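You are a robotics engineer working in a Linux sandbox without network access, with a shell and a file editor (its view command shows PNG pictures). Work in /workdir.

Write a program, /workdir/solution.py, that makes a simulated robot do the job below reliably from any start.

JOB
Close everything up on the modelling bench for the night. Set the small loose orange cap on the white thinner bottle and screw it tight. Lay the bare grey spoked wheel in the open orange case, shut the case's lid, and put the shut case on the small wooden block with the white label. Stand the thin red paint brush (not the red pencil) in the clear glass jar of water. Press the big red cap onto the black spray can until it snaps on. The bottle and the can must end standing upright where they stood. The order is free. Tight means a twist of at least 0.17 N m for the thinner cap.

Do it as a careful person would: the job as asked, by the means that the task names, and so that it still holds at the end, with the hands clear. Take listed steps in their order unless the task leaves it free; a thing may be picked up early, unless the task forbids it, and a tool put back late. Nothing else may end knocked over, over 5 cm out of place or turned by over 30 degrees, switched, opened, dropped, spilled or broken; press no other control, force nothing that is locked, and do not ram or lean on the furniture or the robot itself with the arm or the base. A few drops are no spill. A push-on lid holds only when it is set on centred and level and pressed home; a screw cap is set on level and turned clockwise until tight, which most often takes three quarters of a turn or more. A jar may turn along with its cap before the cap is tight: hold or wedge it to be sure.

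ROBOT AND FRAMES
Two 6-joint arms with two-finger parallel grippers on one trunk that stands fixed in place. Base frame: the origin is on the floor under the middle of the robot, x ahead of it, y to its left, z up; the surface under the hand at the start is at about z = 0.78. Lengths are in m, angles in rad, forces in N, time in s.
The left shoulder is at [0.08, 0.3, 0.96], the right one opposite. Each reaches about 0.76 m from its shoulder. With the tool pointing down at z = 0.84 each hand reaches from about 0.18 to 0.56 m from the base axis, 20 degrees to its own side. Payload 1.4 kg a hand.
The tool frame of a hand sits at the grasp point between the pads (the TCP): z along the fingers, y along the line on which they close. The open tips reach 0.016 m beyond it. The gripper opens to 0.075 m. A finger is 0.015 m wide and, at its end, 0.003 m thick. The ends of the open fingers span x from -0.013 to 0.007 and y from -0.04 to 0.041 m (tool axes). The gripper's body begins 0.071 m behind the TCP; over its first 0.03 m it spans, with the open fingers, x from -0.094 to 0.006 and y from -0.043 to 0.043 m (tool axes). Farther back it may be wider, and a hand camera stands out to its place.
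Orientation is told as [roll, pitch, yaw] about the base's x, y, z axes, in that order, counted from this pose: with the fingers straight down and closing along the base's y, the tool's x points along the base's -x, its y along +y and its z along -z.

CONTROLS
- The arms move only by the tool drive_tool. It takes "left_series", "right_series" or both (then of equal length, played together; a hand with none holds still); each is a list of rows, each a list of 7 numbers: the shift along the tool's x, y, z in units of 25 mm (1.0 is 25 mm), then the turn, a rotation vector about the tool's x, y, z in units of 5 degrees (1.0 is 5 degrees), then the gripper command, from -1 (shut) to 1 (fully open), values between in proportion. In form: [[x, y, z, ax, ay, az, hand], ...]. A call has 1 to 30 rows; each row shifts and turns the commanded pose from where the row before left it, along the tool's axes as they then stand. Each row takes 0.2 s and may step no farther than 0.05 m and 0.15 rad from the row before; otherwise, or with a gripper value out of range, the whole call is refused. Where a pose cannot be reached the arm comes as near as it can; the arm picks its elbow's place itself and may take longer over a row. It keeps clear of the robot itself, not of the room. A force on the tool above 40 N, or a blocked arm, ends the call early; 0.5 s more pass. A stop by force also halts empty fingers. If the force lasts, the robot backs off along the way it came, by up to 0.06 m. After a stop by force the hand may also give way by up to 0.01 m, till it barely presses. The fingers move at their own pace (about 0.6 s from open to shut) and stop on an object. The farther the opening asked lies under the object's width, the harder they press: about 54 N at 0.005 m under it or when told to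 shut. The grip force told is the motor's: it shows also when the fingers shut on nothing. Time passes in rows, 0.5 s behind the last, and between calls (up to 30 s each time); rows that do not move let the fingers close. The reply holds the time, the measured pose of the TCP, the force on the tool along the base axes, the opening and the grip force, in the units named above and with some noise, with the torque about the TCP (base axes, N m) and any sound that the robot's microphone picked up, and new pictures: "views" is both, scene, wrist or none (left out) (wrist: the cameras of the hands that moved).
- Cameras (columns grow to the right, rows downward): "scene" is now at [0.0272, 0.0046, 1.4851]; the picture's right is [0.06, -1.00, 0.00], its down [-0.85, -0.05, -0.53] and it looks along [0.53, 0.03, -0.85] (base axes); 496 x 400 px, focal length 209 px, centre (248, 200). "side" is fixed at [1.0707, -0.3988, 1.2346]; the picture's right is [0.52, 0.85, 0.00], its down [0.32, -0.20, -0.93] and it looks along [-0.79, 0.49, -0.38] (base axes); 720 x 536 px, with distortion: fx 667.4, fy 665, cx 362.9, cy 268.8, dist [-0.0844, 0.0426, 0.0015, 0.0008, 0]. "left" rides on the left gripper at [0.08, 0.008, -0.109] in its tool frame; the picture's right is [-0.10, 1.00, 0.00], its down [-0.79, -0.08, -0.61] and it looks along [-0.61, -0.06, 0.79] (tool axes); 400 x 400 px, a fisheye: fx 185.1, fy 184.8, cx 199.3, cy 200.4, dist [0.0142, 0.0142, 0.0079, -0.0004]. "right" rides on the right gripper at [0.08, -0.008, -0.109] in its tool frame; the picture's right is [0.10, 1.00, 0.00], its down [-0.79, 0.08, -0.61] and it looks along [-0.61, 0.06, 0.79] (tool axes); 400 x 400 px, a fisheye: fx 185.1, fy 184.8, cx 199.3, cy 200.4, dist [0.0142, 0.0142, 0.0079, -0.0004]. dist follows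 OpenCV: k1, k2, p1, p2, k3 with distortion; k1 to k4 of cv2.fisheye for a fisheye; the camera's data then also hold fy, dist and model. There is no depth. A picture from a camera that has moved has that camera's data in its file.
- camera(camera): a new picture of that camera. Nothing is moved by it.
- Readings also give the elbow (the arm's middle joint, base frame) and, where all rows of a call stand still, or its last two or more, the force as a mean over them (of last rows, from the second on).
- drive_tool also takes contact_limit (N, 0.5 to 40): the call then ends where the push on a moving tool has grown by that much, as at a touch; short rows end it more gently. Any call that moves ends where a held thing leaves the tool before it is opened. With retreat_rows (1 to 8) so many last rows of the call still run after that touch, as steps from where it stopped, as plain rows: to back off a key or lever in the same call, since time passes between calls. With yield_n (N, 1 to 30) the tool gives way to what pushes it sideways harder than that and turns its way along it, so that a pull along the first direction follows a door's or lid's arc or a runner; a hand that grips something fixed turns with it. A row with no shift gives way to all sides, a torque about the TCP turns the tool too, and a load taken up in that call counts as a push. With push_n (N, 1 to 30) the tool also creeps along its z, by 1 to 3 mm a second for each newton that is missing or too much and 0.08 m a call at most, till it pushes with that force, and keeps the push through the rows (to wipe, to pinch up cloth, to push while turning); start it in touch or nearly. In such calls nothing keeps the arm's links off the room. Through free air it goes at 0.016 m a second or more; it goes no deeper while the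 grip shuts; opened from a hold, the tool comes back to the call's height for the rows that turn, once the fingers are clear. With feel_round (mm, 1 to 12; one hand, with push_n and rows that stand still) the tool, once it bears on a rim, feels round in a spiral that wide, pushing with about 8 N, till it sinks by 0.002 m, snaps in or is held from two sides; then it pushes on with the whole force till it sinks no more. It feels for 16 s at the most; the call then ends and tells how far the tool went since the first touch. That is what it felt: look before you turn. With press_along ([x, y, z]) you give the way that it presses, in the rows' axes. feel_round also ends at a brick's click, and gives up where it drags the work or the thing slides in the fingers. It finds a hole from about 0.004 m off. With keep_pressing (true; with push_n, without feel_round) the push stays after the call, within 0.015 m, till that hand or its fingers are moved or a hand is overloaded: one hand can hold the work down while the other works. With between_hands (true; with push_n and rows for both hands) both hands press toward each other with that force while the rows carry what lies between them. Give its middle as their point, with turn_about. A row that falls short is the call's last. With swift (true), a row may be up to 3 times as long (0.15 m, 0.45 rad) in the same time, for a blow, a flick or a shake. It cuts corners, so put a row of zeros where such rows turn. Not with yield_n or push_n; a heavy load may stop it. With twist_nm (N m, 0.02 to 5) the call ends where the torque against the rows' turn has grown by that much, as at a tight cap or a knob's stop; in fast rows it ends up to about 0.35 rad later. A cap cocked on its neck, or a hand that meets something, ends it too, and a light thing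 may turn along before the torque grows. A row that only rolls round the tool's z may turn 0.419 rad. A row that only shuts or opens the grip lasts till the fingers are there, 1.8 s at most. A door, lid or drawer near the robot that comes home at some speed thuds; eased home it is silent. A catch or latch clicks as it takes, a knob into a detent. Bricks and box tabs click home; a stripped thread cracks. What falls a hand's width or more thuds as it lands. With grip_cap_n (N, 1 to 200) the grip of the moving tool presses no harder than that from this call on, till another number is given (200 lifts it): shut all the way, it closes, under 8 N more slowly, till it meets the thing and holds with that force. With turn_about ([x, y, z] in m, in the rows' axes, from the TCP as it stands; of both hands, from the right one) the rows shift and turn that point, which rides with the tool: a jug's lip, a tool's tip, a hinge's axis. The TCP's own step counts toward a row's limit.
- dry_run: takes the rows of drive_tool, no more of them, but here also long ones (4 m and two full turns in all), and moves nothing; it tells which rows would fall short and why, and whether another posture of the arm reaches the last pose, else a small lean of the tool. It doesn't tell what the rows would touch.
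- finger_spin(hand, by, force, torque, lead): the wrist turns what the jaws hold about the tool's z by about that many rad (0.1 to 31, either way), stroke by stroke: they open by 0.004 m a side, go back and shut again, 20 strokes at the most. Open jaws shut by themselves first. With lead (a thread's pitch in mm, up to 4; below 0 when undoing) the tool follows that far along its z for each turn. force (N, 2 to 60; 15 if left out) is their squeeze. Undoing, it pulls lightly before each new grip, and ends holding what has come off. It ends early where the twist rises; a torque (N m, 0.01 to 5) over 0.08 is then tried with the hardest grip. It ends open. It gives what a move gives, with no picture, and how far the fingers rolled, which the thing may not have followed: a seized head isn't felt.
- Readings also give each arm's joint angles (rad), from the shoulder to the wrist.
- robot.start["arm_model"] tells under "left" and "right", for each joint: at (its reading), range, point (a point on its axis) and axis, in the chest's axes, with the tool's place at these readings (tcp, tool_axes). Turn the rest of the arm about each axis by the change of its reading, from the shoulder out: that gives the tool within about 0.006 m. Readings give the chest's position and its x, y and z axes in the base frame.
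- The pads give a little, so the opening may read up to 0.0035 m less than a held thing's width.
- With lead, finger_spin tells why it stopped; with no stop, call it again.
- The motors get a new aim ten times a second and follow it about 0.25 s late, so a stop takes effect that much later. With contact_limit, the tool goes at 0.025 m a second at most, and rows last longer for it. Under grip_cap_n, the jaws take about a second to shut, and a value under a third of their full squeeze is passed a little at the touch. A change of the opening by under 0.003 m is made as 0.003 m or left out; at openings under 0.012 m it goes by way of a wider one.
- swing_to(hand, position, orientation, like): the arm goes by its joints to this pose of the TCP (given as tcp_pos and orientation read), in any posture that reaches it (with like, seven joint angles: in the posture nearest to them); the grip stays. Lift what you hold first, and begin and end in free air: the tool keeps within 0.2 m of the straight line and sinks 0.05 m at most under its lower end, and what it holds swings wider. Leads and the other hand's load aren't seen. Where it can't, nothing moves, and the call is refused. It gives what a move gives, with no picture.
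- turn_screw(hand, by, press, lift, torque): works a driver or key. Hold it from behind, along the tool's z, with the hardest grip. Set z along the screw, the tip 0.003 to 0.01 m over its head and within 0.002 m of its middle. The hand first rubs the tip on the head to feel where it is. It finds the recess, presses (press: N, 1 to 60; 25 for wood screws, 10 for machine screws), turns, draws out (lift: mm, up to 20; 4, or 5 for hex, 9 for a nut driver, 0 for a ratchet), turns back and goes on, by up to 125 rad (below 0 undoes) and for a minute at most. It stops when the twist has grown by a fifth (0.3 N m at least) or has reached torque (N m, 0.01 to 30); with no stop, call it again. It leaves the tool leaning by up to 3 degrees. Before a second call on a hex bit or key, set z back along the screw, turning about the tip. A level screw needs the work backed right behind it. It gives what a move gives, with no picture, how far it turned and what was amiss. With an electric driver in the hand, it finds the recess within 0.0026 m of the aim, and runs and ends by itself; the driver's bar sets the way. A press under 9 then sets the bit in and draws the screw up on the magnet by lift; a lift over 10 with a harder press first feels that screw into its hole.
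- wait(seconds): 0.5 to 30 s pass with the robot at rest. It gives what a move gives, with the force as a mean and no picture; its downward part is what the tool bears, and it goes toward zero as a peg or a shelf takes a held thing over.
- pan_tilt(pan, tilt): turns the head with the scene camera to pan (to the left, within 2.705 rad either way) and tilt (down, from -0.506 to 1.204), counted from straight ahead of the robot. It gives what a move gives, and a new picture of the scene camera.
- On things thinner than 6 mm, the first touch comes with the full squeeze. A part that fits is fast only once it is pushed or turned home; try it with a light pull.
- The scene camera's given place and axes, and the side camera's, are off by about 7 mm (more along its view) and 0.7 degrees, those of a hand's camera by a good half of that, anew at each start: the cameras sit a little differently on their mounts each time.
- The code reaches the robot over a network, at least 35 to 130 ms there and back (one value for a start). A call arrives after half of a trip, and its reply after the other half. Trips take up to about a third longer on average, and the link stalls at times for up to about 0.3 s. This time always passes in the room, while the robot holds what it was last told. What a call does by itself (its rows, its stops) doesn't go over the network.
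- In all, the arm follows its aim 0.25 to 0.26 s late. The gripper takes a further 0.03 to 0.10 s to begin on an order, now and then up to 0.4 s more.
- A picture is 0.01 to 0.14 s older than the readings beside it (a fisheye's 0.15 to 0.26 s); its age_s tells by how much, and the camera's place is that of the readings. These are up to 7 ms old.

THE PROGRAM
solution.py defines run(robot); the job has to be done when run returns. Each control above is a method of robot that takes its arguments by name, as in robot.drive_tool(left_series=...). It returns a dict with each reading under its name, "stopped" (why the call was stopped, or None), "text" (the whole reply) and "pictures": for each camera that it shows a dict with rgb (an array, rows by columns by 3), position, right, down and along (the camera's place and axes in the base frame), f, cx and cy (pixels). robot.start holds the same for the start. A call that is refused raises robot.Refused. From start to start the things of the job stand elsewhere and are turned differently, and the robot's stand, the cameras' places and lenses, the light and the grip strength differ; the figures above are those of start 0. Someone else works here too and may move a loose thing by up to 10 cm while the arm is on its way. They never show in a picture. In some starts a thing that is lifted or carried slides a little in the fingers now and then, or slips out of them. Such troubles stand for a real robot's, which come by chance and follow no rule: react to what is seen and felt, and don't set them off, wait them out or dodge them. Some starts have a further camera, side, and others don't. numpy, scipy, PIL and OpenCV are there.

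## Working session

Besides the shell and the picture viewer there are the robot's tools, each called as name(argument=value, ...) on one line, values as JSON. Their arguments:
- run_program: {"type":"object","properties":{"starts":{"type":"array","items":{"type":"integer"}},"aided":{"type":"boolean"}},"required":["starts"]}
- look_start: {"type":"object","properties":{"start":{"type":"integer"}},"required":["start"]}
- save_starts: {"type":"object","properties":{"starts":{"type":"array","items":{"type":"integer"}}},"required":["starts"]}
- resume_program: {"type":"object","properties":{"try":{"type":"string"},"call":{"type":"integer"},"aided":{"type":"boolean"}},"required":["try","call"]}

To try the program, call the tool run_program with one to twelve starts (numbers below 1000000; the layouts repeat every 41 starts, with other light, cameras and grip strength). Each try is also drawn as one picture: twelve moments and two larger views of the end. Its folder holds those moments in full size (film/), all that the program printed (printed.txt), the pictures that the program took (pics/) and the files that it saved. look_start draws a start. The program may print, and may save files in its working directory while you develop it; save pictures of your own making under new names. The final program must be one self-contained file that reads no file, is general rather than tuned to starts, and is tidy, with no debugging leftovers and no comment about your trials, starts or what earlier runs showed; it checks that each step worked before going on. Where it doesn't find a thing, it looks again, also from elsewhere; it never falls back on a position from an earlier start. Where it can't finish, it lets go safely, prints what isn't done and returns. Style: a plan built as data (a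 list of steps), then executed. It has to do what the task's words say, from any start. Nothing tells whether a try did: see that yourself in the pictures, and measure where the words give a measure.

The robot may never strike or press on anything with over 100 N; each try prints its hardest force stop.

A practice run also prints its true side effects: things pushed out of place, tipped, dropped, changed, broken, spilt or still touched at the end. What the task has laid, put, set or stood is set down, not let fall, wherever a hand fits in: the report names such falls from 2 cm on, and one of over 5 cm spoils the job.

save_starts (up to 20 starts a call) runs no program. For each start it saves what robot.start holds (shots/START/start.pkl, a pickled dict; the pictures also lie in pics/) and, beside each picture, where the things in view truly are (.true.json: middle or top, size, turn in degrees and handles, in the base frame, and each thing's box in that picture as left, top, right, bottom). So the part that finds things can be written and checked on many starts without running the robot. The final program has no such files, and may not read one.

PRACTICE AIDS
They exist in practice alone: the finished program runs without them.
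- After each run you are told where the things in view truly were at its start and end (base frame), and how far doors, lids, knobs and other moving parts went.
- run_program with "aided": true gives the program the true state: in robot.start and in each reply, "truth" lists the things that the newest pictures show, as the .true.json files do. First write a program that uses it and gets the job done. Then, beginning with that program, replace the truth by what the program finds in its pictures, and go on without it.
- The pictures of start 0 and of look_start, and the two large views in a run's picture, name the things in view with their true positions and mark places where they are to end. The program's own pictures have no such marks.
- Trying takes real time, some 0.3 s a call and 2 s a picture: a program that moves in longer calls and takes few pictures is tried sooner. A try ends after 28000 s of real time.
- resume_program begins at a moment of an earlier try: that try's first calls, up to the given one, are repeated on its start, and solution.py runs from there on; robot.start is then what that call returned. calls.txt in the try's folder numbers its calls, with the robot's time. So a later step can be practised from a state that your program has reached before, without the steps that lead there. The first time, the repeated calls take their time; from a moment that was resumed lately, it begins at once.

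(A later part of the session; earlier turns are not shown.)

```bash
cd /workdir && cat src/c_things.py src/c_u_sight.py
```

```text
# ---------------------------------------------------------------- the things

class Convex:
    """The convex hull of some points, of one colour, with marks along its edges."""

    def __init__(self, points, colour=None):
        self.points, self.colour = points, colour
        self.hull = ConvexHull(points)
        self.faces = np.unique(self.hull.equations.round(5), axis=0)

    def distance(self, p):
        return (p @ self.faces[:, :3].T + self.faces[:, 3]).max(-1)

    def edges(self):
        """For each mark: its place, the stretch of edge that it stands for, and the normals of the faces that meet there."""
        marks, normals = [], self.hull.equations[:, :3]
        for i, neighbours in enumerate(self.hull.neighbors):
            for k, j in enumerate(neighbours):
                if i < j and normals[i] @ normals[j] < 0.9999:
                    a, b = self.points[np.delete(self.hull.simplices[i], k)]
                    count = int(np.linalg.norm(b - a) / 0.003) + 1
                    marks += [(a + (b - a) * (n + 0.5) / count, (b - a) / count, normals[i], normals[j]) for n in range(count)]
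        return np.swapaxes(marks, 0, 1)

    def hides(self, eye, points):
        """Whether it lies between the eye and each point."""
        start, end = (p @ self.faces[:, :3].T + self.faces[:, 3] + 0.0003 for p in (eye, points))
        crossing = start / np.where(start == end, 1e-12, start - end)
        enters = np.where(start > end, crossing, 0).max(-1)
        leaves = np.where(start < end, crossing, 1).min(-1)
        return np.maximum(enters, 0) < np.minimum(leaves, 1)


class Round(Convex):
    """A turned shape, from its outline of (radius, height) in millimetres."""

    def __init__(self, colour, *outline):
        self.outline = np.array(outline) / 1000
        angles = np.linspace(0, 2 * np.pi, 36, endpoint=False)
        super().__init__(np.array([(r * np.cos(a), r * np.sin(a), z) for r, z in self.outline for a in angles]), colour)

    def distance(self, p):
        r, z = np.hypot(p[..., 0], p[..., 1]), p[..., 2]
        normals = unit(np.diff(self.outline, axis=0))[:, ::-1] * [1, -1]
        side = np.max([(r - a[0]) * n[0] + (z - a[1]) * n[1] for a, n in zip(self.outline, normals)], 0)
        return np.maximum(side, np.maximum(self.outline[0, 1] - z, z - self.outline[-1, 1]))


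def box(colour, low, high, T=np.eye(4)):
    """A box from two corners in millimetres, placed by T."""
    low, high = np.array(low) / 1000, np.array(high) / 1000
    return Convex(apply(T, box_edges((high - low) / 2) + (low + high) / 2), colour)


def rod(colour, *outline):
    """A thin thing that lies along x, from its outline of (x, radius) in millimetres."""
    xs = np.r_[np.arange(outline[0][0], outline[-1][0], 12), outline[-1][0]]
    radii = np.interp(xs, *np.transpose(outline))
    return Convex(np.array([(x, r * np.cos(a), 2.5 + r * np.sin(a)) for x, r in zip(xs, radii) for a in np.arange(9) * np.pi / 4.5]) / 1000, colour)


def box_edges(half, spacing=0.012):
    corners = box_corners(-half, half)
    return np.concatenate([np.linspace(a, b, int(np.linalg.norm(a - b) / spacing) + 2)
                           for k, a in enumerate(corners) for b in corners[k + 1:] if (a != b).sum() == 1])


HINGE = np.array([0.0, 0.034, 0.024])


def lid_frame(angle):
    """The case's lid in the case's frame: the origin on the hinge, the free edge toward -y."""
    return frame(HINGE, spin(0, -angle))


def lid_parts(T=np.eye(4)):
    return [box("orange", (-45, -66.5, 0), (45, 0, 2.5), T), box("orange", (-12, -73, 0), (12, -66, 2.5), T)]


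class Thing:
    """A thing of the job. T is its pose, with the origin in the middle of its foot; None while it is not known."""

    def __init__(self, name, parts, levels, plain, width=0.0):
        self.name, self.parts, self.width = name, parts, width
        self.plain = plain                    # how much of its outline commonly shows
        self.base = None                      # what it has been put on or in
        self.fast = False                     # whether it has been made fast there
        self.levels = levels                  # heights in millimetres at which it is sought
        self.looks = self.bulk = parts        # its shape as it shows from near, and from afar
        self.round = isinstance(parts[0], Round)
        self.T = None

    @property
    def place(self):
        return self.T[:3, 3]

    @property
    def points(self):
        return np.concatenate([part.points for part in self.parts])

    @property
    def outline(self):
        """Few points that mark out all of it."""
        return np.concatenate([part.points[::1 + len(part.points) // 30] for part in self.bulk])

    def gripped(self, width):
        """How it looks between the fingers: a thin cap gives."""
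        give = (width + 0.001) / np.ptp(self.points[:, 1])
        return [Convex(part.points * [1, give, 1], part.colour) for part in self.looks] if self.round and 0.85 < give < 0.98 else self.looks

    def distance(self, points):
        local = (points - self.place) @ self.T[:3, :3]
        return np.min([part.distance(local) for part in self.parts], 0)


class Lid(Thing):
    """The case's lid while it stands open. Once shut, it counts as a part of the case."""

    def __init__(self, case):
        self.name, self.parts, self.looks, self.base, self.fast = "lid", lid_parts(), [], case, False
        self.open()

    @property
    def T(self):
        return self.base.T @ lid_frame(self.angle) if self.angle and self.base.T is not None else None

    def open(self):
        self.angle, self.base.levels = np.radians(100), (12, 23, 78)
        walls = [((-45, -32.5, 0), (45, -29, 24)), ((-45, 29, 0), (45, 32.5, 24)), ((-45, -32.5, 0), (-41, 32.5, 24)),
                 ((41, -32.5, 0), (45, 32.5, 24)), ((-45, -32.5, 0), (45, 32.5, 2))]
        self.base.parts = [box("orange", (-45, -32.5, 0), (45, 32.5, 24))]
        self.base.bulk = self.base.parts + lid_parts(lid_frame(self.angle))
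        self.base.looks = [box("orange", *wall) for wall in walls] + lid_parts(lid_frame(self.angle))

    def shut(self):
        self.angle, self.base.levels = 0.0, (12, 25)
        self.base.parts = self.base.looks = self.base.bulk = [box("orange", (-45, -32.5, 0), (45, 32.5, 26.5)), lid_parts(lid_frame(0))[1]]


def job_things():
    case = Thing("case", [box("orange", (-45, -32.5, 0), (45, 32.5, 24))], (), 0.62, 0.064)
    bottle = [Round("dull", (20, 0), (22, 4), (22, 84), (10.5, 103)), Round("dull", (10, 103), (10, 115.5))]
    can = [Round("dull", (29, 0), (31.5, 6), (31.5, 14)), Round("dull", (31.5, 14), (31.5, 147.5)),
           Round("dull", (31, 147.5), (26, 155), (20.5, 162), (13.5, 167)), Round("dull", (8, 167), (8, 179))]
    jar = Thing("jar", [Round(None, (33, 0), (33, 65), (30, 78))], (8, 22, 36), 0.45)
    jar.looks = jar.bulk = [Round("olive", (31, 4), (31, 37))]          # of the jar, only the water shows
    return {thing.name: thing for thing in (
        Thing("red cap", [Round("red", (32.6, 0), (32.1, 46), (31, 49), (28.5, 51))], (12, 45), 0.85, 0.060),
        case, Lid(case),
        Thing("can", can, (12, 78, 110, 145), 0.42),
        Thing("orange cap", [Round("orange", (12.7, 0), (12.7, 14))], (12,), 0.78, 0.025),
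        Thing("wheel", [Round("grey", (24.7, 0.5), (27, 3.5), (27.7, 7), (27, 10.5), (24.7, 13), (21, 14))], (8,), 0.92, 0.055),
        Thing("bottle", bottle, (12, 45, 78, 110), 0.45, 0.043),
        Thing("block", [box("pale", (-50, -70, 0), (50, 70, 18))], (17,), 0.4),
        Thing("brush", [rod("red", (-85, 1.3), (0, 2.3), (55, 2.3)), rod("grey", (55, 2.2), (78, 1.5), (86, 0.6))], (2.5,), 0.52, 0.002),
        jar)}


# What each thing is to go on, how high its foot then is over that thing's, and how far off its middle it may be.
SEATS = {"orange cap": ("bottle", 0.107, 0.008), "red cap": ("can", 0.148, 0.010),
         "wheel": ("case", 0.002, 0.018), "case": ("block", 0.018, 0.025)}


def trunk_distance(points):
    """How far points are from the robot's own beam and shoulders, with the margin that it keeps to them."""
    x, y, z = np.moveaxis(points, -1, 0)
    return np.minimum(np.maximum(x - 0.165, z - 0.875), np.maximum(np.hypot(x - 0.06, np.abs(y) - 0.3) - 0.07, z - 1.03))


# ---------------------------------------------------------------- fitting shapes to pictures

OPPONENTS = np.array([[1 / 3, 2, 0], [1 / 3, -2, 1.2], [1 / 3, 0, -1.2]], np.float32)     # brightness, red-green, green-blue


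def hidden(eye, points, things):
    """Whether any of the things, given as (parts, pose), lies between the eye and each point."""
    result = np.zeros(len(points), bool)
    rays = unit(points - eye)
    for parts, T in things:
        local_eye, local = (eye - T[:3, 3]) @ T[:3, :3], (points - T[:3, 3]) @ T[:3, :3]
        for part in parts:
            low, high = part.points.min(0), part.points.max(0)
            miss = np.linalg.norm(np.cross(rays, apply(T, (low + high)[None] / 2) - eye), axis=-1)
            near = ~result & (miss < np.linalg.norm(high - low) / 2)
            if part.colour != "olive" and near.any():
                result[near] = part.hides(local_eye, local[near])
    return result


def edge_marks(parts, T, view, others, reach):
    """Marks on the edges that a view should show: their places, the way across them (one pixel long), their weights,
    and how much the picture looks like that edge at each pixel along that way."""
    eye, steps, marks = (view.eye - T[:3, 3]) @ T[:3, :3], np.arange(-reach - 4, reach + 5), []
    for part in parts:
        place, along, first, second = part.edges
        facing = [((eye - place) * normal).sum(1) > 0 for normal in (first, second)]
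        shown = np.flatnonzero((facing[0] != facing[1]) | facing[0] & ((first * second).sum(1) < 0.7))
        rim, ray = (facing[0] != facing[1])[shown], place[shown] - eye
        pixel = np.linalg.norm(ray, axis=1, keepdims=True) / view.focal[0]
        across = np.cross(along[shown], unit(ray))
        weight = np.linalg.norm(across, axis=1) / pixel[:, 0]
        across = pixel * unit(across) * np.sign((across * (first + second)[shown]).sum(1))[:, None] @ T[:3, :3].T
        place = apply(T, place[shown])
        pixels = view.project(place[:, None] + steps[:, None] * across[:, None])
        free = view.sees(pixels)
        seen = free[:, reach + 2:reach + 7].all(1) & ~hidden(view.eye, place, [(parts, T), *others])
        if not seen.any():
            continue
        place, across, weight, rim, pixels, free = (a[seen] for a in (place, across, weight, rim, pixels, free))
        line = view.sample(view.smooth, pixels)
        change, ratio = (np.linalg.norm((tones[:, 5:-3] - tones[:, 3:-5]) @ OPPONENTS, axis=-1) for tones in (line, np.log(line + 4)))
        peak, ratio = (cv2.dilate(values, np.ones((1, 5), np.uint8)) for values in (change, ratio))
        likeness = (change / (peak + 1e-6)) ** 2 * ratio ** 2 / (ratio ** 2 + 0.1 ** 2)
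        rim &= ~hidden(view.eye, view.eye + 2 * (place + 2 * across - view.eye), [(parts, T)])
        if part.colour in view.colours:
            colour = cv2.blur(view.sample(view.colours[part.colour], pixels), (3, 1))
            inner, outer = colour[:, 2:-6], colour[:, 6:-2]
            likeness *= np.where(rim[:, None], 0.35 + 0.25 * inner + 0.4 * ramp(inner - outer, 0, 0.5) - 0.3 * ramp(outer - inner, 0, 0.5), 0.35 + 0.35 * inner)
        valid = free[:, 5:-3] & free[:, 3:-5]
        likeness = np.where(valid, likeness, 0.2)
        marks.append((place, across, np.minimum(weight, 4) * np.where(rim, 1, 0.5), likeness))
    return marks


def near(A, B):
    distance, angle = gap(A, B)
    return distance < 0.015 and angle < 0.15


def moved(T, step):
    """A pose shifted and turned about its own origin, along the base's axes."""
    return frame(T[:3, 3] + step[:3], rot(step[3:]) @ T[:3, :3])


class Fit:
    """The pose near a guess at which a shape's edges lie best on those of some pictures.
    The guess may be off by freedom @ (some numbers of about one)."""

    def __init__(self, parts, guess, freedom, views, others=()):
        self.T, self.support, self.length = guess, 0.0, 0.0
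        nearest = min(np.linalg.norm(view.eye - guess[:3, 3]) for view in views)
        reach = int(np.clip(2.5 * np.abs(freedom[:3]).max() * 185 / nearest, 6, 30))
        amounts = np.zeros(freedom.shape[1])
        for stage, reach in enumerate((reach, 6, 5)):
            marks = [mark for view in views for mark in edge_marks(parts, self.T, view, others, reach)]
            if not marks:
                return
            place, across, weight, likeness = map(np.concatenate, zip(*marks))
            slopes = np.c_[across, np.cross(place - self.T[:3, 3], across)] @ freedom / (across ** 2).sum(1)[:, None]
            self.length = weight.sum()
            weight = weight / self.length * min(self.length / 5, 40)
            step = self.search(slopes, weight, likeness) if stage == 0 else np.zeros_like(amounts)
            offsets = np.arange(-reach, reach + 1)
            for width in (2.0, 1.5, 1.2, 1.0, 1.0):
                nearness = np.exp(-0.5 * ((offsets - (slopes @ step)[:, None]) / width) ** 2)
                pull = likeness ** 2 * nearness
                aims, trust = pull @ offsets / (pull.sum(1) + 1e-9), 4 * weight * pull.sum(1) / (pull.sum(1) + 0.25)
                step = np.linalg.solve((slopes.T * trust) @ slopes + np.eye(len(step)), slopes.T @ (trust * aims) - amounts)
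            amounts = amounts + step
            self.T = moved(guess, freedom @ amounts)
        self.support = np.average((likeness * np.sqrt(nearness)).max(1), weights=weight)

    @property
    def worth(self):
        return self.support * min(self.length / 60, 1)

    @staticmethod
    def search(slopes, weight, likeness):
        """The best of many random steps."""
        chance = np.random.default_rng(0)
        reach, every = likeness.shape[1] // 2, slice(None, None, len(weight) // 400 + 1)
        table = np.pad(cv2.GaussianBlur(likeness[every].astype(np.float32), (7, 1), 1.2), ((0, 0), (1, 1)), constant_values=0.1)
        steps = 1.1 * chance.normal(size=(1200, slopes.shape[1]))
        for spread in (0.25, 0.1, None):
            columns = np.clip((steps @ slopes[every].T).round().astype(int) + reach + 1, 0, 2 * reach + 2)
            scores = 60 * table[np.arange(len(table)), columns] @ weight[every] / weight[every].sum() - 0.5 * (steps ** 2).sum(1)
            best = steps[np.argsort(-scores)[:12]]
            if spread:
                steps = np.vstack([best, np.repeat(best, 30, axis=0) + spread * chance.normal(size=(360, slopes.shape[1]))])
        return best[0]


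def fit_standing(thing, T, views, others, shift=0.008):
    """Fit a thing that stands level. A lean comes from the camera's error, and is taken out so that the top stays."""
    def level(T, height):
        yaw = np.arctan2(T[1, 0], T[0, 0])
        return frame(T[:3, 3] + height * (T[:3, 2] - UP), spin(2, yaw))

    guess = level(T, 0)
    if abs(guess[2, 3] - BENCH) < 0.008:
        guess[2, 3] = BENCH
    fit = Fit(thing.looks, guess, np.diag([shift, shift, 0.0018, 0.01, 0.01, 0 if thing.round else 0.08]), views, others)
    fit.T = level(fit.T, thing.points[:, 2].max())
    return fit


# ---------------------------------------------------------------- finding things

CELL = 0.003
AREA = np.array([[0.17, -0.52], [0.82, 0.55]])


class Overlay:
    """What some pictures show together at any height over a part of the bench, past the things that are known."""

    def __init__(self, views, known, middle=None, reach=0.0):
        area = AREA if middle is None else middle[:2] + np.array([[-1], [1]]) * (reach + 0.05)
        self.views, self.known, self.maps, self.free = views, known, {}, [view.free.copy() for view in views]
        for view, free in zip(views, self.free):
            for thing in known:
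                for part in thing.bulk:
                    outline = cv2.convexHull(view.project(apply(thing.T, part.points)).round().astype(np.int32))
                    cv2.fillConvexPoly(free, outline, 0)
                    cv2.polylines(free, [outline], True, 0, 3)
        self.grid = np.stack(np.meshgrid(*[np.arange(a, b, CELL) for a, b in area.T], [BENCH], indexing="ij"), -1)[:, :, 0]

    def layer(self, height):
        """The mean of each colour, and of the squared slopes of the brightness, over the views."""
        if height not in self.maps:
            points, sums, total = self.grid + UP * height, 0, 0
            for view, free in zip(self.views, self.free):
                pixels = view.project(points)
                weight = (view.sample(free, pixels, cv2.INTER_NEAREST) / (((points - view.eye) ** 2).sum(-1) + 0.04)).astype(np.float32)
                grey = np.log(view.sample(view.smooth, pixels).sum(-1) + 10)
                dx, dy = np.gradient(grey)
                size = dx * dx + dy * dy + 0.03 ** 2
                layers = [view.sample(image, pixels) for image in view.colours.values()] + [(dx * dx - dy * dy) / size, 2 * dx * dy / size]
                sums, total = sums + np.array(layers) * weight, total + weight
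            self.maps[height] = dict(zip([*self.views[0].colours, "xx", "xy"], sums / (total + 0.5)))
        return self.maps[height]

    def response(self, thing, yaw):
        """How well a thing fits at each place: edges along its outline, and its colour inside but not around it."""
        half = int((max(np.linalg.norm(part.points[:, :2], axis=1).max() for part in thing.bulk) + 0.016) / CELL)
        x, y = np.mgrid[-half:half + 1, -half:half + 1] * CELL
        score = 0
        for height in np.array(thing.levels) / 1000:
            gaps = np.array([part.distance(np.stack([x, y, 0 * x + height], -1) @ spin(2, yaw)) for part in thing.bulk])
            whole, around = ramp(gaps.min(0), 0.002, -0.001), (gaps.min(0) > 0.004) & (gaps.min(0) < 0.015)
            dx, dy = np.gradient(cv2.GaussianBlur(whole, (0, 0), 0.7))
            size = (dx * dx + dy * dy).sum()
            kernels = {"xx": (dx * dx - dy * dy) / size, "xy": 2 * dx * dy / size} if thing.name != "brush" else {}
            for colour in {part.colour for part in thing.bulk}:
                inside = ramp(gaps[[part.colour == colour for part in thing.bulk]].min(0), 0.002, -0.001)
                kernels[colour] = (inside - 0.8 * around * inside.sum() / around.sum()) / whole.sum()
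            score = score + sum(cv2.filter2D(self.layer(height)[key], -1, kernel) for key, kernel in kernels.items())
        return score / len(thing.levels)

    def find(self, thing, others):
        """The best fit of a thing on the bench, from the likeliest places and from where it was."""
        yaws = np.radians([0] if thing.round else np.arange(0, 360, 4 if thing.name == "brush" else 10))
        scores = np.array([self.response(thing, yaw) for yaw in yaws])
        for other in self.known:
            scores[:, other.distance(self.grid + UP * 0.01) < 0] -= 1
        guesses, left = [], scores.copy()
        for _ in range(5):
            k, i, j = np.unravel_index(left.argmax(), left.shape)
            guesses.append(frame(self.grid[i, j], spin(2, yaws[k])))
            left[np.abs(wrap(yaws - yaws[k])) < 0.4, max(i - 6, 0):i + 7, max(j - 6, 0):j + 7] = -9

        def merit(fit):
            i, j = np.clip(((fit.T[:2, 3] - self.grid[0, 0, :2]) / CELL).round().astype(int), 1, np.array(scores.shape[1:]) - 2)
            turn = np.abs(wrap(yaws - np.arctan2(fit.T[1, 0], fit.T[0, 0])))
            stayed = thing.T is not None and near(fit.T, thing.T)
            return scores[turn <= turn.min() + 0.08, i - 1:i + 2, j - 1:j + 2].max() + fit.worth + 0.06 * stayed

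        return max((fit_standing(thing, T, self.views, others, 0.006) for T in guesses + [thing.T] * (thing.T is not None)), key=merit)
```

```bash
cd /workdir && cat dev/lib.py | head -150; cat dev/t31.py; sed -n 1,140p runs/025_start46/log.txt | cut -c1-220 | grep -n -A60 "lay the wheel" | head -90
```

```text
import os;os.environ['OPENBLAS_NUM_THREADS']='1'
import sys,pickle,glob,time,json
src=''.join(open(f).read() for f in sorted(glob.glob('/workdir/src/[a-e]_*.py')))
exec(compile(src,'SRC','exec'))
def log(*a,**k): pass
np.set_printoptions(precision=2,suppress=True,linewidth=200)
class FH:
    def __init__(s,start,side):
        s.side=side;s.arm=Arm(start,side);s.zero=np.zeros(6);s.mount=np.eye(4);s.base=np.zeros(3);s.read(start);s.rest=s.read_joints
    def read(s,r):
        s.read_pose=frame(r[s.side+'_tcp_pos'],Rotation.from_euler('xyz',r[s.side+'_orientation']).as_matrix()@pointing(0));s.read_joints=s.arm.solve(s.read_pose);s.width=r[s.side+'_width']
def start(s): return pickle.load(open(f'/workdir/shots/{s%41}/start.pkl','rb'))
def truth(s):
    T={}
    for f in glob.glob(f'/workdir/shots/{s%41}/pics/*.true.json'):
        for t in json.load(open(f))['things']: T[t['name']]=t
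    return T
def tile(ims,n,path='/workdir/view/a.png'):
    h=max(i.shape[0] for i in ims);w=max(i.shape[1] for i in ims)
    ims=[np.pad(i if i.ndim==3 else np.dstack([i]*3),((0,h-i.shape[0]),(0,w-i.shape[1]),(0,0))) for i in ims]
    while len(ims)%n: ims.append(ims[0]*0)
    cv2.imwrite(path,np.vstack([np.hstack(ims[i:i+n]) for i in range(0,len(ims),n)])[...,::-1])
def ortho(v,z,x0,x1,y0,y1,res):
    X,Y=np.meshgrid(np.arange(x1,x0,-res),np.arange(y1,y0,-res),indexing='ij')
    uv=v.project(np.stack([X,Y,np.full_like(X,z)],-1))
    return v.sample(v.rgb,uv),v.sees(uv)
def ring(c,r,z,n=60):
    a=np.linspace(0,2*np.pi,n);return np.c_[c[0]+r*np.cos(a),c[1]+r*np.sin(a),np.full(n,z)]
NAMES = {'bottle': 'thinner bottle', 'orange cap': 'thinner cap', 'can': 'spray can', 'red cap': 'lid', 'wheel': 'grey spoked wheel', 'case': 'orange parts case', 'block': 'wooden display base', 'jar': 'rinsing jar', 'brush': 'red paint brush'}
def tpose(t): return frame([t['centre'][0], t['centre'][1], t['foot_top_z'][0]], spin(2, np.radians(t['yaw'])))
def fake_rig(s):
    class R: pass
    R.start=start(s); rig=Rig(R); T=truth(s)
    for n in NAMES: rig.things[n].T=tpose(T[NAMES[n]]) if NAMES[n] in T else None
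    if rig.things['orange cap'].T is None: rig.things['orange cap'].T=frame([0.46,-0.22,BENCH] if s==18 else [0.5,-0.27,BENCH])
    for h in rig.hands: h.read_joints=h.aim=h.parking
    return rig
def calls(path):
    out=[]
    with open(path+'/calls.pkl','rb') as f:
        while True:
            try: out.append(pickle.load(f))
            except EOFError: return out
def make_set(run):
    """views of a logged aided run with the truth at their time: (survey views, looks)"""
    import re
    s=int(re.search(r'start(\d+)',run).group(1)); C=calls('/workdir/runs/'+run); c=pickle.load(open(f'/workdir/dev/x/cal{s}.pkl','rb'))
    class R: start=C[0][2]
    rig=Rig(R); rig.head_mount=c['head']
    for h in rig.hands: h.zero,h.base,h.mount=c[h.side]
    T={}; out=[]
    for i,(name,k,r,tag) in enumerate(C):
        for t in r.get('truth') or []: T[t['name']]=t
        if 'left_tcp_pos' in r and 'left_force' in r: rig.note(r)
        if i==0 or name=='camera': continue
        for cam,p in r.get('pictures',{}).items():
            if cam=='side': continue
            out.append(dict(i=i,tag=tag,cam=cam,pic=p,truth=dict(T),reply={a:b for a,b in r.items() if a not in ('pictures','truth','text')}))
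    st={a:b for a,b in C[0][2].items() if a not in ('pictures',)}
    pickle.dump(dict(start=st,cal=c,shots=out),open(f'/workdir/dev/x/set_{run}.pkl','wb'))
class Set:
    def __init__(s,run):
        d=pickle.load(open(f'/workdir/dev/x/set_{run}.pkl','rb')); s.shots=d['shots']; c=d['cal']; s.run=run
        class R: start=d['start']
        s.rig=rig=Rig(R); rig.head_mount=c['head']
        for h in rig.hands: h.zero,h.base,h.mount=c[h.side]
        s.survey=[x for x in s.shots if x['tag']=='survey']; s.truth=s.survey[-1]['truth']
    def view(s,x):
        s.rig.note(x['reply'])
        if x['cam']=='scene':
            v=View(x['pic']); v.T=v.told@s.rig.head_mount
        else: v=View(x['pic'],s.rig.hands[x['cam']=='right'])
        return v
SETS=sorted(f[len('/workdir/dev/x/set_'):-4] for f in glob.glob('/workdir/dev/x/set_*.pkl'))
def set_truth(rig,T,held=None):
    """put the rig's things where the truth has them (level things only; others None)"""
    for n in NAMES:
        t=T.get(NAMES[n]); th=rig.things[n]
        if n=='case':
            shut=T['parts case lid']['now']<5
            if shut == bool(rig.things['lid'].angle): rig.things['lid'].shut() if shut else rig.things['lid'].open()
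        if t is None: th.T=None; continue
        mid={'case':0.024,'jar':0.078,'brush':0.005}.get(n,th.points[:,2].max())/2
        th.T=frame(np.array(t['centre'])-UP*mid,spin(2,np.radians(t['yaw']))) if t.get('tilt',0)<6 else None
    if not rig.things['lid'].angle: rig.things['wheel'].T=None
def balance_set(S):
    V=[(x['cam'],S.view(x)) for x in S.survey]
    S.bal={c:white_balance([v for k,v in V if k==c]) for c in ('left','right','scene')}
    for c,v in V: v.balance=S.bal[c]
    old=S.view
    def view(x): v=old(x); v.balance=S.bal[x['cam']]; return v
    S.view=view; return [v for c,v in V]
def others_of(rig,th): return [(t.looks,t.T) for t in rig.things.values() if t is not th and t.T is not None]
def draw(v,parts,T,others=(),col=(0,255,0),half=70,scale=3,im=None,c=None):
    c=v.project(apply(T,np.vstack([p.points for p in parts]).mean(0)[None]))[0].round().astype(int).clip(0,v.rgb.shape[0]) if c is None else c
    if im is None: im=cv2.resize(np.pad(v.rgb,((half,half),(half,half),(0,0)))[c[1]:c[1]+2*half,c[0]:c[0]+2*half],None,fx=scale,fy=scale,interpolation=cv2.INTER_CUBIC)
    for m in edge_marks(parts,T,v,others,3):
        for u in (v.project(m[0])-c+half+.5)*scale-.5: cv2.circle(im,tuple(u.round().astype(int)),0,col,-1)
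    return im,c
class Replay:
    """the looks of a dev run: .looks = list of dict(thing,n,side,state,kind,reply,truth); .view(l) sets the rig to that moment"""
    def __init__(s,run):
        s.run=run; C=calls('/workdir/runs/'+run); c=pickle.load(open(f'/workdir/runs/{run}/cal.pkl','rb'))
        class R: start=C[0][2]
        s.rig=rig=Rig(R); rig.head_mount=c['head']; rig.head_balance=c['head_balance']
        for h in rig.hands: h.zero,h.base,h.mount,h.balance=c[h.side]
        T={}; s.looks=[]; s.pics=[]; n=-1
        for name,k,r,tag in C:
            if name=='follow': s.looks.append(dict(k,state=r,kind=tag,reply=last,truth=dict(T))); continue
            n+=1
            for t in r.get('truth') or []: T[t['name']]=t
            last=r
            if n: s.pics+=[dict(n=n,side=cam,reply=r,truth=dict(T),tag=tag) for cam in r.get('pictures',{}) if cam!='side']
    def view(s,l):
        rig=s.rig
        for h in rig.hands: h.load=None
        rig.note(l['reply']); st=l.get('state')
        if st:
            rig.things['lid'].open() if st['lid'] else rig.things['lid'].shut()
            for n,(T,b) in st['things'].items():
                if n!='lid': rig.things[n].T=T; rig.things[n].base=rig.things[b] if b else None
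            for h,x in zip(rig.hands,st['hands']):
                if x: h.load,h.hold,h.first_hold=rig.things[x[0]],x[1],x[2]
        if l['side']=='scene':
            v=View(l['reply']['pictures']['scene']); v.T=v.told@rig.head_mount; v.balance=rig.head_balance; return v
        return View(l['reply']['pictures'][l['side']],rig.hands[l['side']=='right'])
def true_pose(th,T):
    t=T[NAMES[th.name]]; mid={'case':0.024,'jar':0.078,'brush':0.005}.get(th.name,th.points[:,2].max())/2
    return frame(np.array(t['centre'])-UP*mid,spin(2,np.radians(t['yaw'])))
exec(open('/workdir/dev/lib.py').read())
# t31 run thing [first count step]: draw the looks at a thing
R=Replay(sys.argv[1]); name=sys.argv[2]; a,n,st=map(int,sys.argv[3:6]) if len(sys.argv)>3 else (0,8,1)
L=[l for l in R.looks if l['thing']==name][a::st][:n]; ims=[]
for l in L:
    v=R.view(l); rig=R.rig; th=rig.things[name]; before=th.T
    try: rig.follow_load(v.hand,v) if l['kind']=='follow_load' else rig.follow(th,v)
    except Trouble as e: print(e)
    oth=rig.blockers(th,v.hand)
    im,c=draw(v,th.looks,before,oth,(0,0,255),half=100,scale=2)
    im,c=draw(v,th.looks,th.T,oth,(0,255,0),half=100,scale=2,im=im,c=c)
    cv2.putText(im,'#%d'%l['n'],(4,16),0,.5,(255,255,0)); ims.append(im)
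tile(ims,4)
66:===== lay the wheel in the case
67-plan wheel 2.30 right q [ -7.  12. 141.  -2.  -0.   5.] [ 30.  14. 135.  19. -30. -63.]
68-plan wheel 2.30 right q [ -7.  12. 141.  -2.  -0.   5.] [ 30.  14. 135.  19. -30. -63.]
69-  #48 t112  r n11 p[ 375 -328  843] F[ 5 -2 -1] w74.8 g0   
70-  #49 t113  r n2 p[ 375 -328  843] F[ 4 -1 -1] w74.8 g0   pic
71-      =  wheel e[ 0  1 -2] tilt0/0 sup 0.87/160 
72-  #50 t114  r n4 p[ 377 -333  814] F[-3  2  1] w74.8 g0   
73-  #51 t116  r n2 p[ 377 -333  814] F[-1  1  2] w74.8 g0   pic
74-      =  wheel e[ 1 -1 -3] tilt0/0 sup 0.83/172 
75-  #52 t117  r n3 p[ 378 -334  795] F[-2  1  7] w74.8 g0   
76-  #53 t118  r n2 p[ 378 -334  794] F[-4  3 12] w74.5 g0   
77-  #54 t119  r n2 p[ 378 -334  794] F[-5  4 15] w74.5 g0   
78-  #55 t120  r n2 p[ 378 -334  793] F[-7  5 20] w74.5 g0   
79-  #56 t121  r n2 p[ 378 -334  793] F[-8  6 24] w74.5 g0   
80-  #57 t122  r n2 p[ 378 -334  793] F[-9  6 24] w74.5 g0   pic
81-      =  wheel e[ 3 -1 -4] tilt0/0 sup 0.76/183 
82-  #58 t123  r n2 p[ 378 -334  793] F[-15   8  28] w74.2 g0   
83-  #59 t124  r n2 p[ 377 -334  790] F[-15   9  32] w74.2 g0   
84-  #60 t125  r n2 p[ 375 -333  794] F[-1  2  5] w74.8 g0 STOP row 2 (right): the force on the tool passed its limit at 44 N (the readings are from after the stop);   
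85-TROUBLE stopped in row 2 (right hand): the force on the tool passed its limit at 44 N (the readings are from after the stop); the commanded pose is now the measured one
86-  #61 t126  r n2 p[ 375 -333  794] F[-2  1  6] w74.8 g0   
87-  #62 t127  r n3 p[ 375 -333  794] F[-2  2  6] w74.8 g0   
88-  #63 t129  r n5 p[ 377 -333  840] F[ 0  1 -4] w74.8 g0   
89-  #64 t132  r n11 p[ 250 -584 1014] F[-3  7 -5] w74.8 g0   
90-  #65 t134  l n11 p[ 370  284 1051] F[ 0  1 -1] w75.1 g0   
91-  #66 t136  l n2 p[ 370  284 1051] F[2 0 1] w75.1 g0   pic
92-  #67 t137  l n4 p[ 284  302 1070] F[ 0 -1  3] w75.1 g0   
93-  #68 t138  l n2 p[ 284  302 1070] F[0 0 3] w75.1 g0   pic
94-  #69 t140  l n7 p[ 458  253 1057] F[-8  4 -6] w75.1 g0   
95-  #70 t141  l n2 p[ 458  253 1057] F[-5  3 -3] w75.1 g0   pic
96-  #71 t143  l n6 p[ 493  214 1088] F[ 6 -2  4] w75.1 g0   
97-  #72 t144  l n2 p[ 493  214 1088] F[ 4 -2  3] w75.1 g0   pic
98-  #73 t146  l n6 p[ 415  221 1072] F[ 1 -1  0] w75.1 g0   
99-  #74 t147  l n2 p[ 415  221 1072] F[ 2 -1  1] w75.1 g0   pic
100-  #75 t149  l n8 p[ 346  172 1047] F[-5  3 -5] w75.1 g0   
101-  #76 t150  l n2 p[ 345  172 1047] F[-2  1 -1] w75.1 g0   pic
102-  #77 t155  l n21 p[ 251  579 1023] F[-1  0  1] w75.1 g0   
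103-  #78 t158  r n11 p[ 343 -320 1039] F[ 4 -2  4] w74.8 g0   
104-  #79 t159  r n2 p[ 343 -320 1039] F[ 3 -1  2] w74.8 g0   pic
105-  #80 t160  r n3 p[ 268 -336 1046] F[3 0 5] w74.8 g0   
106-  #81 t161  r n2 p[ 268 -336 1046] F[1 1 2] w74.8 g0   pic
107-  #82 t164  r n8 p[ 485 -290 1049] F[2 0 1] w74.8 g0   
108-  #83 t165  r n2 p[ 485 -290 1049] F[-3 -2 -1] w74.8 g0   pic
109-  #84 t167  r n9 p[ 473 -256 1068] F[4 1 3] w74.8 g0   
110-  #85 t168  r n2 p[ 473 -256 1068] F[4 1 2] w74.8 g0   pic
111-  #86 t169  r n3 p[ 442 -220 1060] F[-6 -1 -5] w74.8 g0   
112-  #87 t170  r n2 p[ 442 -219 1060] F[-4 -1 -2] w74.8 g0   pic
113-  #88 t174  r n13 p[ 309 -201 1039] F[4 1 1] w74.8 g0   
114-  #89 t175  r n2 p[ 309 -201 1038] F[3 1 2] w74.8 g0   pic
115-  #90 t180  r n25 p[ 249 -578 1019] F[-4  4 -2] w74.8 g0   
116-  #91 t182 pan_tilt    pic
117-   open lid 0.66/934
118-   open lid 0.66/934
119-STOCK 13 views 23s|red cap e[ 1 0 -2] (1.09)|case e[-2 0 -1] yaw0 (1.14)|can e[ 0 0 -1] (1.25)|orange cap e[-2 0 -1] ON(1.06)|wheel e[-2 0 -1] (0.96)|bottle e[-2 0 0] (1.54)|block e[ 0 3 -3] yaw-0 (1.16)|brush e[ 0 -1 -1
120:===== lay the wheel in the case
121-plan wheel 2.43 right q [-12.  14. 138.   3. -18. -27.] [ 30.  14. 135.  19. -30. -63.]
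122-plan wheel 2.43 right q [-12.  14. 138.   3. -18. -27.] [ 30.  14. 135.  19. -30. -63.]
123-  #92 t208  r n13 p[ 378 -338  845] F[ 4 -1  0] w74.8 g0   
124-  #93 t210  r n2 p[ 378 -338  845] F[ 3 -2  0] w74.8 g0   pic
125-      =  wheel e[-1  2 -3] tilt0/0 sup 0.91/163 
126-  #94 t211  r n4 p[ 376 -337  815] F[-1  0  3] w74.8 g0   
127-  #95 t212  r n2 p[ 377 -335  814] F[ 3 -1 -1] w74.8 g0   
128-  #96 t213  r n2 p[ 376 -336  814] F[-1  1 -3] w74.8 g0   
129-  #97 t214  r n2 p[ 376 -335  815] F[ 1  0 -2] w74.8 g0   
130-  #98 t215  r n2 p[ 376 -335  815] F[ 1  1 -2] w74.8 g0   pic
131-      =  wheel e[ 2  1 -3] tilt0/0 sup 0.83/172 
132-  #99 t216  r n2 p[ 377 -337  812] F[-3  1  1] w74.8 g0   
133-  #100 t217  r n2 p[ 377 -337  813] F[-1  0 -2] w74.8 g0   
134-  #101 t218  r n2 p[ 381 -336  817] F[ 1 -1 -1] w74.8 g0   
135-  #102 t219  r n2 p[ 379 -336  814] F[-2  0  1] w74.8 g0   
136-  #103 t220  r n2 p[ 379 -336  814] F[-1  0  1] w74.8 g0   pic
137-      =  wheel e[ 1  2 -4] tilt0/0 sup 0.80/175 
138-  #104 t221  r n2 p[ 378 -335  814] F[ 2 -1 -1] w74.8 g0   
139-  #105 t222  r n2 p[ 378 -336  815] F[ 3 -2 -2] w74.8 g0   
140-  #106 t223  r n2 p[ 378 -336  815] F[ 3 -1 -1] w74.8 g0   pic
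```

```bash
cd /workdir && cut -c1-200 runs/025_start46/log.txt | sed -n '/===== screw/,$p' | head -70; grep -n "=====\|TROUBLE\|CRASH" runs/025_start46/log.txt | cut -c1-200
```

```text
===== screw the orange cap tight
screw plan 11.55 250.0 [-0.09 -0.08  0.01] lean -25.0
TROUBLE no free way for the left arm
  #146 t311  l n11 p[ 404  310 1051] F[7 1 4] w75.1 g0   
  #147 t312  l n2 p[ 404  310 1051] F[4 0 3] w75.1 g0   pic
  #148 t314  l n5 p[ 267  296 1069] F[0 1 4] w75.1 g0   
  #149 t315  l n2 p[ 267  296 1069] F[1 1 3] w75.1 g0   pic
  #150 t317  l n6 p[ 451  311 1061] F[-4  1 -4] w75.1 g0   
  #151 t318  l n2 p[ 451  311 1061] F[-4  1 -3] w75.1 g0   pic
  #152 t320  l n6 p[ 542  281 1087] F[-5  0 -4] w75.1 g0   
  #153 t321  l n2 p[ 542  281 1088] F[-4 -1 -2] w75.1 g0   pic
  #154 t322  l n6 p[ 397  194 1074] F[ 5 -1  4] w75.1 g0   
  #155 t324  l n2 p[ 397  194 1074] F[3 0 2] w75.1 g0   pic
  #156 t326  l n9 p[ 312   99 1048] F[-3  3 -2] w75.1 g0   
  #157 t327  l n2 p[ 312   99 1048] F[-2  2 -2] w75.1 g0   pic
  #158 t332  l n22 p[ 253  582 1021] F[-1 -2  0] w75.1 g0   
  #159 t334  r n9 p[ 374 -345 1041] F[-1  0 -2] w74.8 g0   
  #160 t336  r n2 p[ 374 -344 1041] F[ 2 -1  0] w74.8 g0   pic
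  #161 t337  r n4 p[ 286 -302 1050] F[ 0 -1  3] w74.8 g0   
  #162 t338  r n2 p[ 286 -302 1050] F[ 0 -1  3] w74.8 g0   pic
  #163 t340  r n6 p[ 449 -322 1044] F[-7 -2 -5] w74.8 g0   
  #164 t341  r n2 p[ 449 -322 1045] F[-5 -2 -4] w74.8 g0   pic
  #165 t344  r n11 p[ 534 -204 1072] F[-7  0 -6] w74.8 g0   
  #166 t345  r n2 p[ 534 -204 1072] F[-6  1 -4] w74.8 g0   pic
  #167 t346  r n4 p[ 408 -208 1058] F[4 0 3] w74.8 g0   
  #168 t347  r n2 p[ 407 -208 1058] F[4 0 3] w74.8 g0   pic
  #169 t350  r n11 p[ 330 -200 1038] F[2 2 2] w74.8 g0   
  #170 t351  r n2 p[ 329 -201 1038] F[3 1 2] w74.8 g0   pic
  #171 t356  r n23 p[ 248 -580 1018] F[-4  6 -4] w74.8 g0   
  #172 t358 pan_tilt    pic
   open lid 0.63/811
   open lid 0.63/811
STOCK 13 views 22s|red cap e[ 0 -1 -2] (1.10)|case e[-2 0 -1] yaw0 (1.15)|can e[ 0 0 -1] (1.22)|orange cap e[-2 1 -1] ON(1.08)|wheel e[-2 1 0] (0.98)|bottle e[-2 1 1] (1.66)|block e[-1 3 -2] yaw0 (1.1
===== screw the orange cap tight
screw plan 11.43 250.0 [-0.09 -0.08  0.01] lean -25.0
TROUBLE no free way for the left arm
  #173 t383  l n9 p[ 348  321 1053] F[4 1 4] w75.1 g0   
  #174 t384  l n2 p[ 348  321 1053] F[2 1 1] w75.1 g0   pic
  #175 t385  l n3 p[ 317  300 1068] F[2 1 4] w75.1 g0   
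  #176 t386  l n2 p[ 317  300 1068] F[1 1 3] w75.1 g0   pic
  #177 t388  l n4 p[ 427  327 1059] F[-7  2 -5] w75.1 g0   
  #178 t389  l n2 p[ 427  327 1059] F[-4  2 -4] w75.1 g0   pic
  #179 t391  l n5 p[ 461  279 1087] F[ 6 -1  5] w75.1 g0   
  #180 t392  l n2 p[ 461  279 1087] F[ 3 -1  3] w75.1 g0   pic
  #181 t394  l n10 p[ 408  215 1069] F[-4  1 -4] w75.1 g0   
  #182 t395  l n2 p[ 408  215 1069] F[-4  0 -3] w75.1 g0   pic
  #183 t397  l n5 p[ 348  162 1050] F[ 5 -2  4] w75.1 g0   
  #184 t398  l n2 p[ 348  163 1050] F[ 3 -2  2] w75.1 g0   pic
  #185 t403  l n23 p[ 250  579 1019] F[-1 -2 -2] w75.1 g0   
  #186 t406  r n10 p[ 381 -301 1039] F[5 0 2] w74.8 g0   
  #187 t407  r n2 p[ 381 -300 1039] F[3 0 2] w74.8 g0   pic
  #188 t409  r n5 p[ 307 -281 1048] F[3 0 3] w74.8 g0   
  #189 t410  r n2 p[ 307 -281 1048] F[2 0 2] w74.8 g0   pic
  #190 t412  r n6 p[ 450 -260 1046] F[-6 -3 -4] w74.8 g0   
  #191 t413  r n2 p[ 450 -260 1046] F[-4 -2 -3] w74.8 g0   pic
  #192 t415  r n9 p[ 487 -266 1070] F[2 0 0] w74.8 g0   
  #193 t416  r n2 p[ 487 -266 1070] F[3 0 2] w74.8 g0   pic
  #194 t417  r n3 p[ 449 -221 1057] F[-2 -1 -3] w74.8 g0   
  #195 t418  r n2 p[ 449 -221 1057] F[-3  0 -2] w74.8 g0   pic
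  #196 t420  r n7 p[ 342 -119 1041] F[2 2 1] w74.8 g0   
  #197 t422  r n2 p[ 342 -119 1040] F[1 0 0] w74.8 g0   pic
  #198 t426  r n19 p[ 250 -582 1021] F[ 2 -1  2] w74.8 g0   
  #199 t427 pan_tilt    pic
   open lid 0.65/753
   open lid 0.65/753
STOCK 13 views 22s|red cap e[ 0 0 -2] (1.07)|case e[-2 1 0] yaw1 (1.12)|can e[ 0 0 -1] (1.27)|orange cap e[-2 1 -1] ON(1.12)|wheel e[-2 1 -1] (1.03)|bottle e[-2 1 0] (1.67)|block e[ 1 2 -3] yaw-0 (1.1
CRASH ~^^^^^
  File "solution.py", line 1550, in screw_thinner_cap
    rig.travel(holder, shifted(held(0.06), UP * 0.03))
    ~~~~~~~~~~^^^^^^^^^^^^^^^^^^^^^^^^^^^^^^^^^^^^^^^^
15:===== set the orange cap on the bottle
66:===== lay the wheel in the case
85:TROUBLE stopped in row 2 (right hand): the force on the tool passed its limit at 44 N (the readings are from after the stop); the commanded pose is now the measured one
120:===== lay the wheel in the case
153:TROUBLE stopped in row 2 (right hand): the force on the tool passed its limit at 42 N (the readings are from after the stop); the commanded pose is now the measured one
186:===== screw the orange cap tight
188:TROUBLE no free way for the left arm
219:===== screw the orange cap tight
221:TROUBLE no free way for the left arm
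252:CRASH ~^^^^^
```

```bash
cd /workdir && cut -c1-200 runs/025_start48/log.txt | sed -n '/===== screw/,$p' | head -60; grep -n "=====\|TROUBLE\|CRASH" runs/025_start48/log.txt | cut -c1-200; cut -c1-200 runs/025_start50/log.txt | sed -n '/===== screw/,$p' | head -50
```

```text
===== screw the orange cap tight
screw plan 1.75 300.0 [-0.09 -0.02  0.01] lean -13.0
  #101 t228  l n19 p[ 524  320 1138] F[-1  0  1] w75.1 g0   
  #102 t233  l n19 p[443 -57 917] F[ 1 -2  2] w75.1 g0   
  #103 t234  l n2 p[442 -56 916] F[ 1 -1  2] w75.1 g0   pic
      =  orange cap e[-1  0  1] tilt0/0 sup 0.86/68 
  #104 t236  l n6 p[456 -76 876] F[-4  3  2] w75.1 g0   
  #105 t237  l n2 p[456 -76 876] F[-3  3  2] w75.1 g0   pic
      =  orange cap e[-4  1 -1] tilt0/0 sup 0.72/77 
  #106 t238  l n5 p[ 470 -104  866] F[-3  4  2] w75.1 g0   
  #107 t239  l n2 p[ 469 -104  864] F[2 0 3] w75.1 g0   
  #108 t240  l n2 p[ 469 -104  863] F[1 0 2] w75.1 g0   pic
      =  orange cap e[-4  1 -1] tilt0/0 sup 0.73/67 
  #109 t243  l n3 p[ 469 -104  863] F[0 0 2] w41.6 g32   
  #110 t244  l n4 p[ 466 -102  865] F[ 0  0 -5] w41.6 g32   
  #111 t247  l n12 p[ 378 -115  866] F[ 2  1 -1] w41.6 g31   
  #112 t248  l n2 p[ 377 -117  869] F[ 1 -1 -3] w41.6 g31   
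  #113 t249  l n2 p[ 378 -118  871] F[ 0  1 -3] w41.6 g32   
  #114 t250  l n2 p[ 378 -118  872] F[ 0  0 -3] w41.6 g31   
  #115 t251  l n2 p[ 379 -118  873] F[ 0  1 -4] w41.6 g31   
  #116 t256  r n18 p[ 416 -157  964] F[-2 -1  1] w39.7 g0   
  #117 t257  r n2 p[ 416 -157  964] F[-1  0  1] w39.7 g0   pic
      =  orange cap e[-1  2 -1] tilt0/1 sup 0.91/112 
  #118 t258  r n6 p[ 402 -128  940] F[2 1 2] w39.7 g0   
  #119 t259  r n2 p[ 401 -128  939] F[0 0 2] w39.7 g0   pic
      =  orange cap e[-1  2  0] tilt0/1 sup 0.89/123 
  #120 t261  r n3 p[ 399 -126  920] F[-1 -1  1] w39.7 g0   
  #121 t262  r n2 p[ 398 -124  918] F[-5 -1  0] w39.7 g0   
  #122 t263  r n2 p[ 399 -125  918] F[2 0 0] w39.7 g0   
  #123 t264  r n2 p[ 398 -125  918] F[ 0  1 -1] w39.7 g0   
  #124 t265  r n2 p[ 400 -124  918] F[ 3  0 -1] w39.7 g0   
  #125 t266  r n2 p[ 400 -124  918] F[ 3  1 -1] w39.7 g0   pic
      =  orange cap e[-1  2  0] tilt0/2 sup 0.89/129 
  #126 t267  r n4 p[ 399 -125  922] F[-5 -2 -1] w39.7 g0   
  #127 t268  r n2 p[ 399 -125  921] F[-2 -1 -1] w39.7 g0   
  #128 t270  r n3 p[ 398 -125  921] F[-5 -2  0] w24.8 g54   
  #129 t273  r n12 p[ 401 -127  917] F[-1  0 -1] w24.8 g54   
  #130 t274  r n3 p[ 400 -126  917] F[5 1 0] w35.9 g0   
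  #131 t276  r n8 p[ 399 -124  922] F[-7 -2 -2] w35.9 g0   
  #132 t278  r n3 p[ 399 -125  921] F[ 0 -1  1] w24.8 g55   
  #133 t281  r n11 p[ 401 -126  918] F[4 0 1] w24.8 g54   
  #134 t282  r n3 p[ 400 -126  918] F[4 1 0] w35.9 g0   
  #135 t284  r n8 p[ 398 -125  921] F[-3 -2 -1] w35.9 g0   
  #136 t286  r n3 p[ 398 -125  920] F[0 0 0] w24.8 g54   
  #137 t289  r n11 p[ 401 -126  918] F[7 1 1] w24.8 g54   
  #138 t290  r n3 p[ 400 -126  917] F[5 1 0] w35.9 g0   
  #139 t292  r n8 p[ 397 -124  921] F[-8 -3 -2] w35.9 g0   
  #140 t294  r n3 p[ 397 -124  921] F[-6 -2  0] w24.8 g54   
  #141 t297  r n12 p[ 401 -125  918] F[0 0 0] w24.8 g54   
  #142 t298  r n3 p[ 400 -125  918] F[4 1 0] w35.9 g0   
  #143 t300  r n7 p[ 397 -124  921] F[-5 -2 -1] w35.9 g0   
  #144 t302  r n3 p[ 397 -124  921] F[-6 -2  0] w25.1 g54   
  #145 t305  r n11 p[ 401 -125  918] F[5 1 2] w24.8 g54   
  #146 t306  r n3 p[ 400 -125  918] F[4 1 0] w35.9 g0   
  #147 t308  r n7 p[ 397 -124  921] F[1 0 0] w35.9 g0   
  #148 t310  r n3 p[ 396 -124  921] F[0 0 1] w24.8 g54   
  #149 t314  r n12 p[ 399 -126  918] F[ 3 -1  0] w24.8 g54   
  #150 t315  r n3 p[ 399 -126  918] F[3 1 0] w35.9 g0   
  #151 t317  r n8 p[ 397 -124  920] F[0 0 0] w35.9 g0   
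  #152 t318  r n3 p[ 396 -125  921] F[-6 -2  0] w24.8 g54   
15:===== set the orange cap on the bottle
57:===== lay the wheel in the case
100:===== shut the case
116:===== put the case on the block
150:===== screw the orange cap tight
235:TROUBLE stopped in row 3 (left hand): the held thing left the tool; the commanded pose is now the measured one
271:===== screw the orange cap tight
425:TROUBLE the cap is not between the fingers
461:===== set the orange cap on the bottle
462:TROUBLE the orange cap is not to be seen
493:===== press the red cap onto the can
541:===== stand the brush in the jar
605:===== set the orange cap on the bottle
606:TROUBLE the orange cap is not to be seen
637:CRASH Traceback (most recent call last):
===== screw the orange cap tight
screw plan 0.30 300.0 [0. 0. 0.] lean -21.0
  #108 t234  l n28 p[356  35 877] F[1 2 4] w75.1 g0   
  #109 t235  l n2 p[356  35 877] F[0 1 2] w75.1 g0   pic
      =  orange cap e[ 0 -3 -1] tilt0/0 sup 0.89/45 moved 8
  #110 t236  l n6 p[368   9 839] F[-2  2  2] w75.1 g0   
  #111 t237  l n2 p[372   7 841] F[-2  1  2] w75.1 g0   
  #112 t238  l n2 p[372   7 841] F[-2  1  2] w75.1 g0   pic
      =  orange cap e[-1  1 -3] tilt0/0 sup 0.68/78 
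  #113 t240  l n2 p[369  13 838] F[ 2 -2 -1] w75.1 g0   
  #114 t240  l n2 p[368  14 840] F[-1  0 -2] w75.1 g0   
  #115 t242  l n2 p[371  12 842] F[-2  1  2] w75.1 g0   
  #116 t243  l n2 p[371  12 843] F[-2  1  2] w75.1 g0   pic
      =  orange cap e[-2  4 -4] tilt0/0 sup 0.72/75 
  #117 t244  l n2 p[368  14 840] F[ 2 -2  0] w75.1 g0   
  #118 t245  l n2 p[369  16 841] F[ 0  0 -4] w75.1 g0   
  #119 t246  l n2 p[369  16 841] F[ 0 -1 -2] w75.1 g0   pic
      =  orange cap e[-2  6 -5] tilt0/0 sup 0.72/72 
  #120 t247  l n5 p[386 -12 828] F[-4  3  3] w75.1 g0   
  #121 t248  l n2 p[386 -12 828] F[-2  2  2] w75.1 g0   pic
      =  orange cap e[-4  4 -5] tilt0/0 sup 0.67/55 
  #122 t251  l n3 p[385 -12 828] F[-1  1  2] w40.6 g32   
  #123 t255  r n18 p[396 -61 955] F[-6 -3 -2] w40.0 g0   
  #124 t256  r n2 p[396 -60 955] F[-3 -2 -1] w40.0 g0   pic
      =  orange cap e[ 1  4 -2] tilt0/0 sup 0.90/83 moved 7
  #125 t258  r n6 p[383 -31 933] F[0 0 1] w40.0 g0   
  #126 t259  r n2 p[383 -32 930] F[-5 -2  0] w40.0 g0   
  #127 t260  r n2 p[383 -32 930] F[-5 -2 -1] w40.0 g0   pic
      =  orange cap e[0 3 1] tilt0/0 sup 0.92/109 
  #128 t261  r n2 p[384 -31 935] F[7 3 0] w40.0 g0   
  #129 t262  r n2 p[383 -31 933] F[5 2 1] w40.0 g0   
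  #130 t263  r n2 p[383 -31 933] F[4 2 0] w40.0 g0   pic
      =  orange cap e[1 4 3] tilt0/0 sup 0.93/108 
  #131 t264  r n2 p[382 -31 936] F[-3 -2 -2] w40.0 g0   
  #132 t265  r n2 p[383 -31 936] F[-3 -1 -1] w40.0 g0   pic
      =  orange cap e[0 4 3] tilt0/0 sup 0.93/107 
  #133 t266  r n3 p[380 -27 916] F[0 1 2] w40.0 g0   
  #134 t267  r n2 p[380 -28 912] F[-5 -2 -1] w40.0 g0   
  #135 t268  r n2 p[380 -27 913] F[ 2  1 -1] w40.0 g0   
  #136 t270  r n2 p[380 -27 913] F[ 1  1 -1] w40.0 g0   pic
      =  orange cap e[-1  4  4] tilt0/0 sup 0.91/115 
  #137 t271  r n4 p[381 -26 916] F[-2  0  0] w40.0 g0   
  #138 t272  r n2 p[382 -28 911] F[-6 -2  0] w40.0 g0   
  #139 t273  r n3 p[381 -30 912] F[-1 -1  0] w24.6 g60   
  #140 t277  r n12 p[380 -27 917] F[6 2 1] w24.6 g60   
  #141 t278  r n3 p[380 -27 918] F[4 1 0] w35.7 g0   
  #142 t280  r n7 p[382 -27 914] F[-3 -2  1] w35.7 g0   
  #143 t281  r n2 p[382 -28 913] F[1 0 1] w35.7 g0   
  #144 t282  r n3 p[381 -29 912] F[4 1 2] w24.6 g61   
  #145 t286  r n11 p[381 -28 918] F[6 1 1] w24.6 g60   
```

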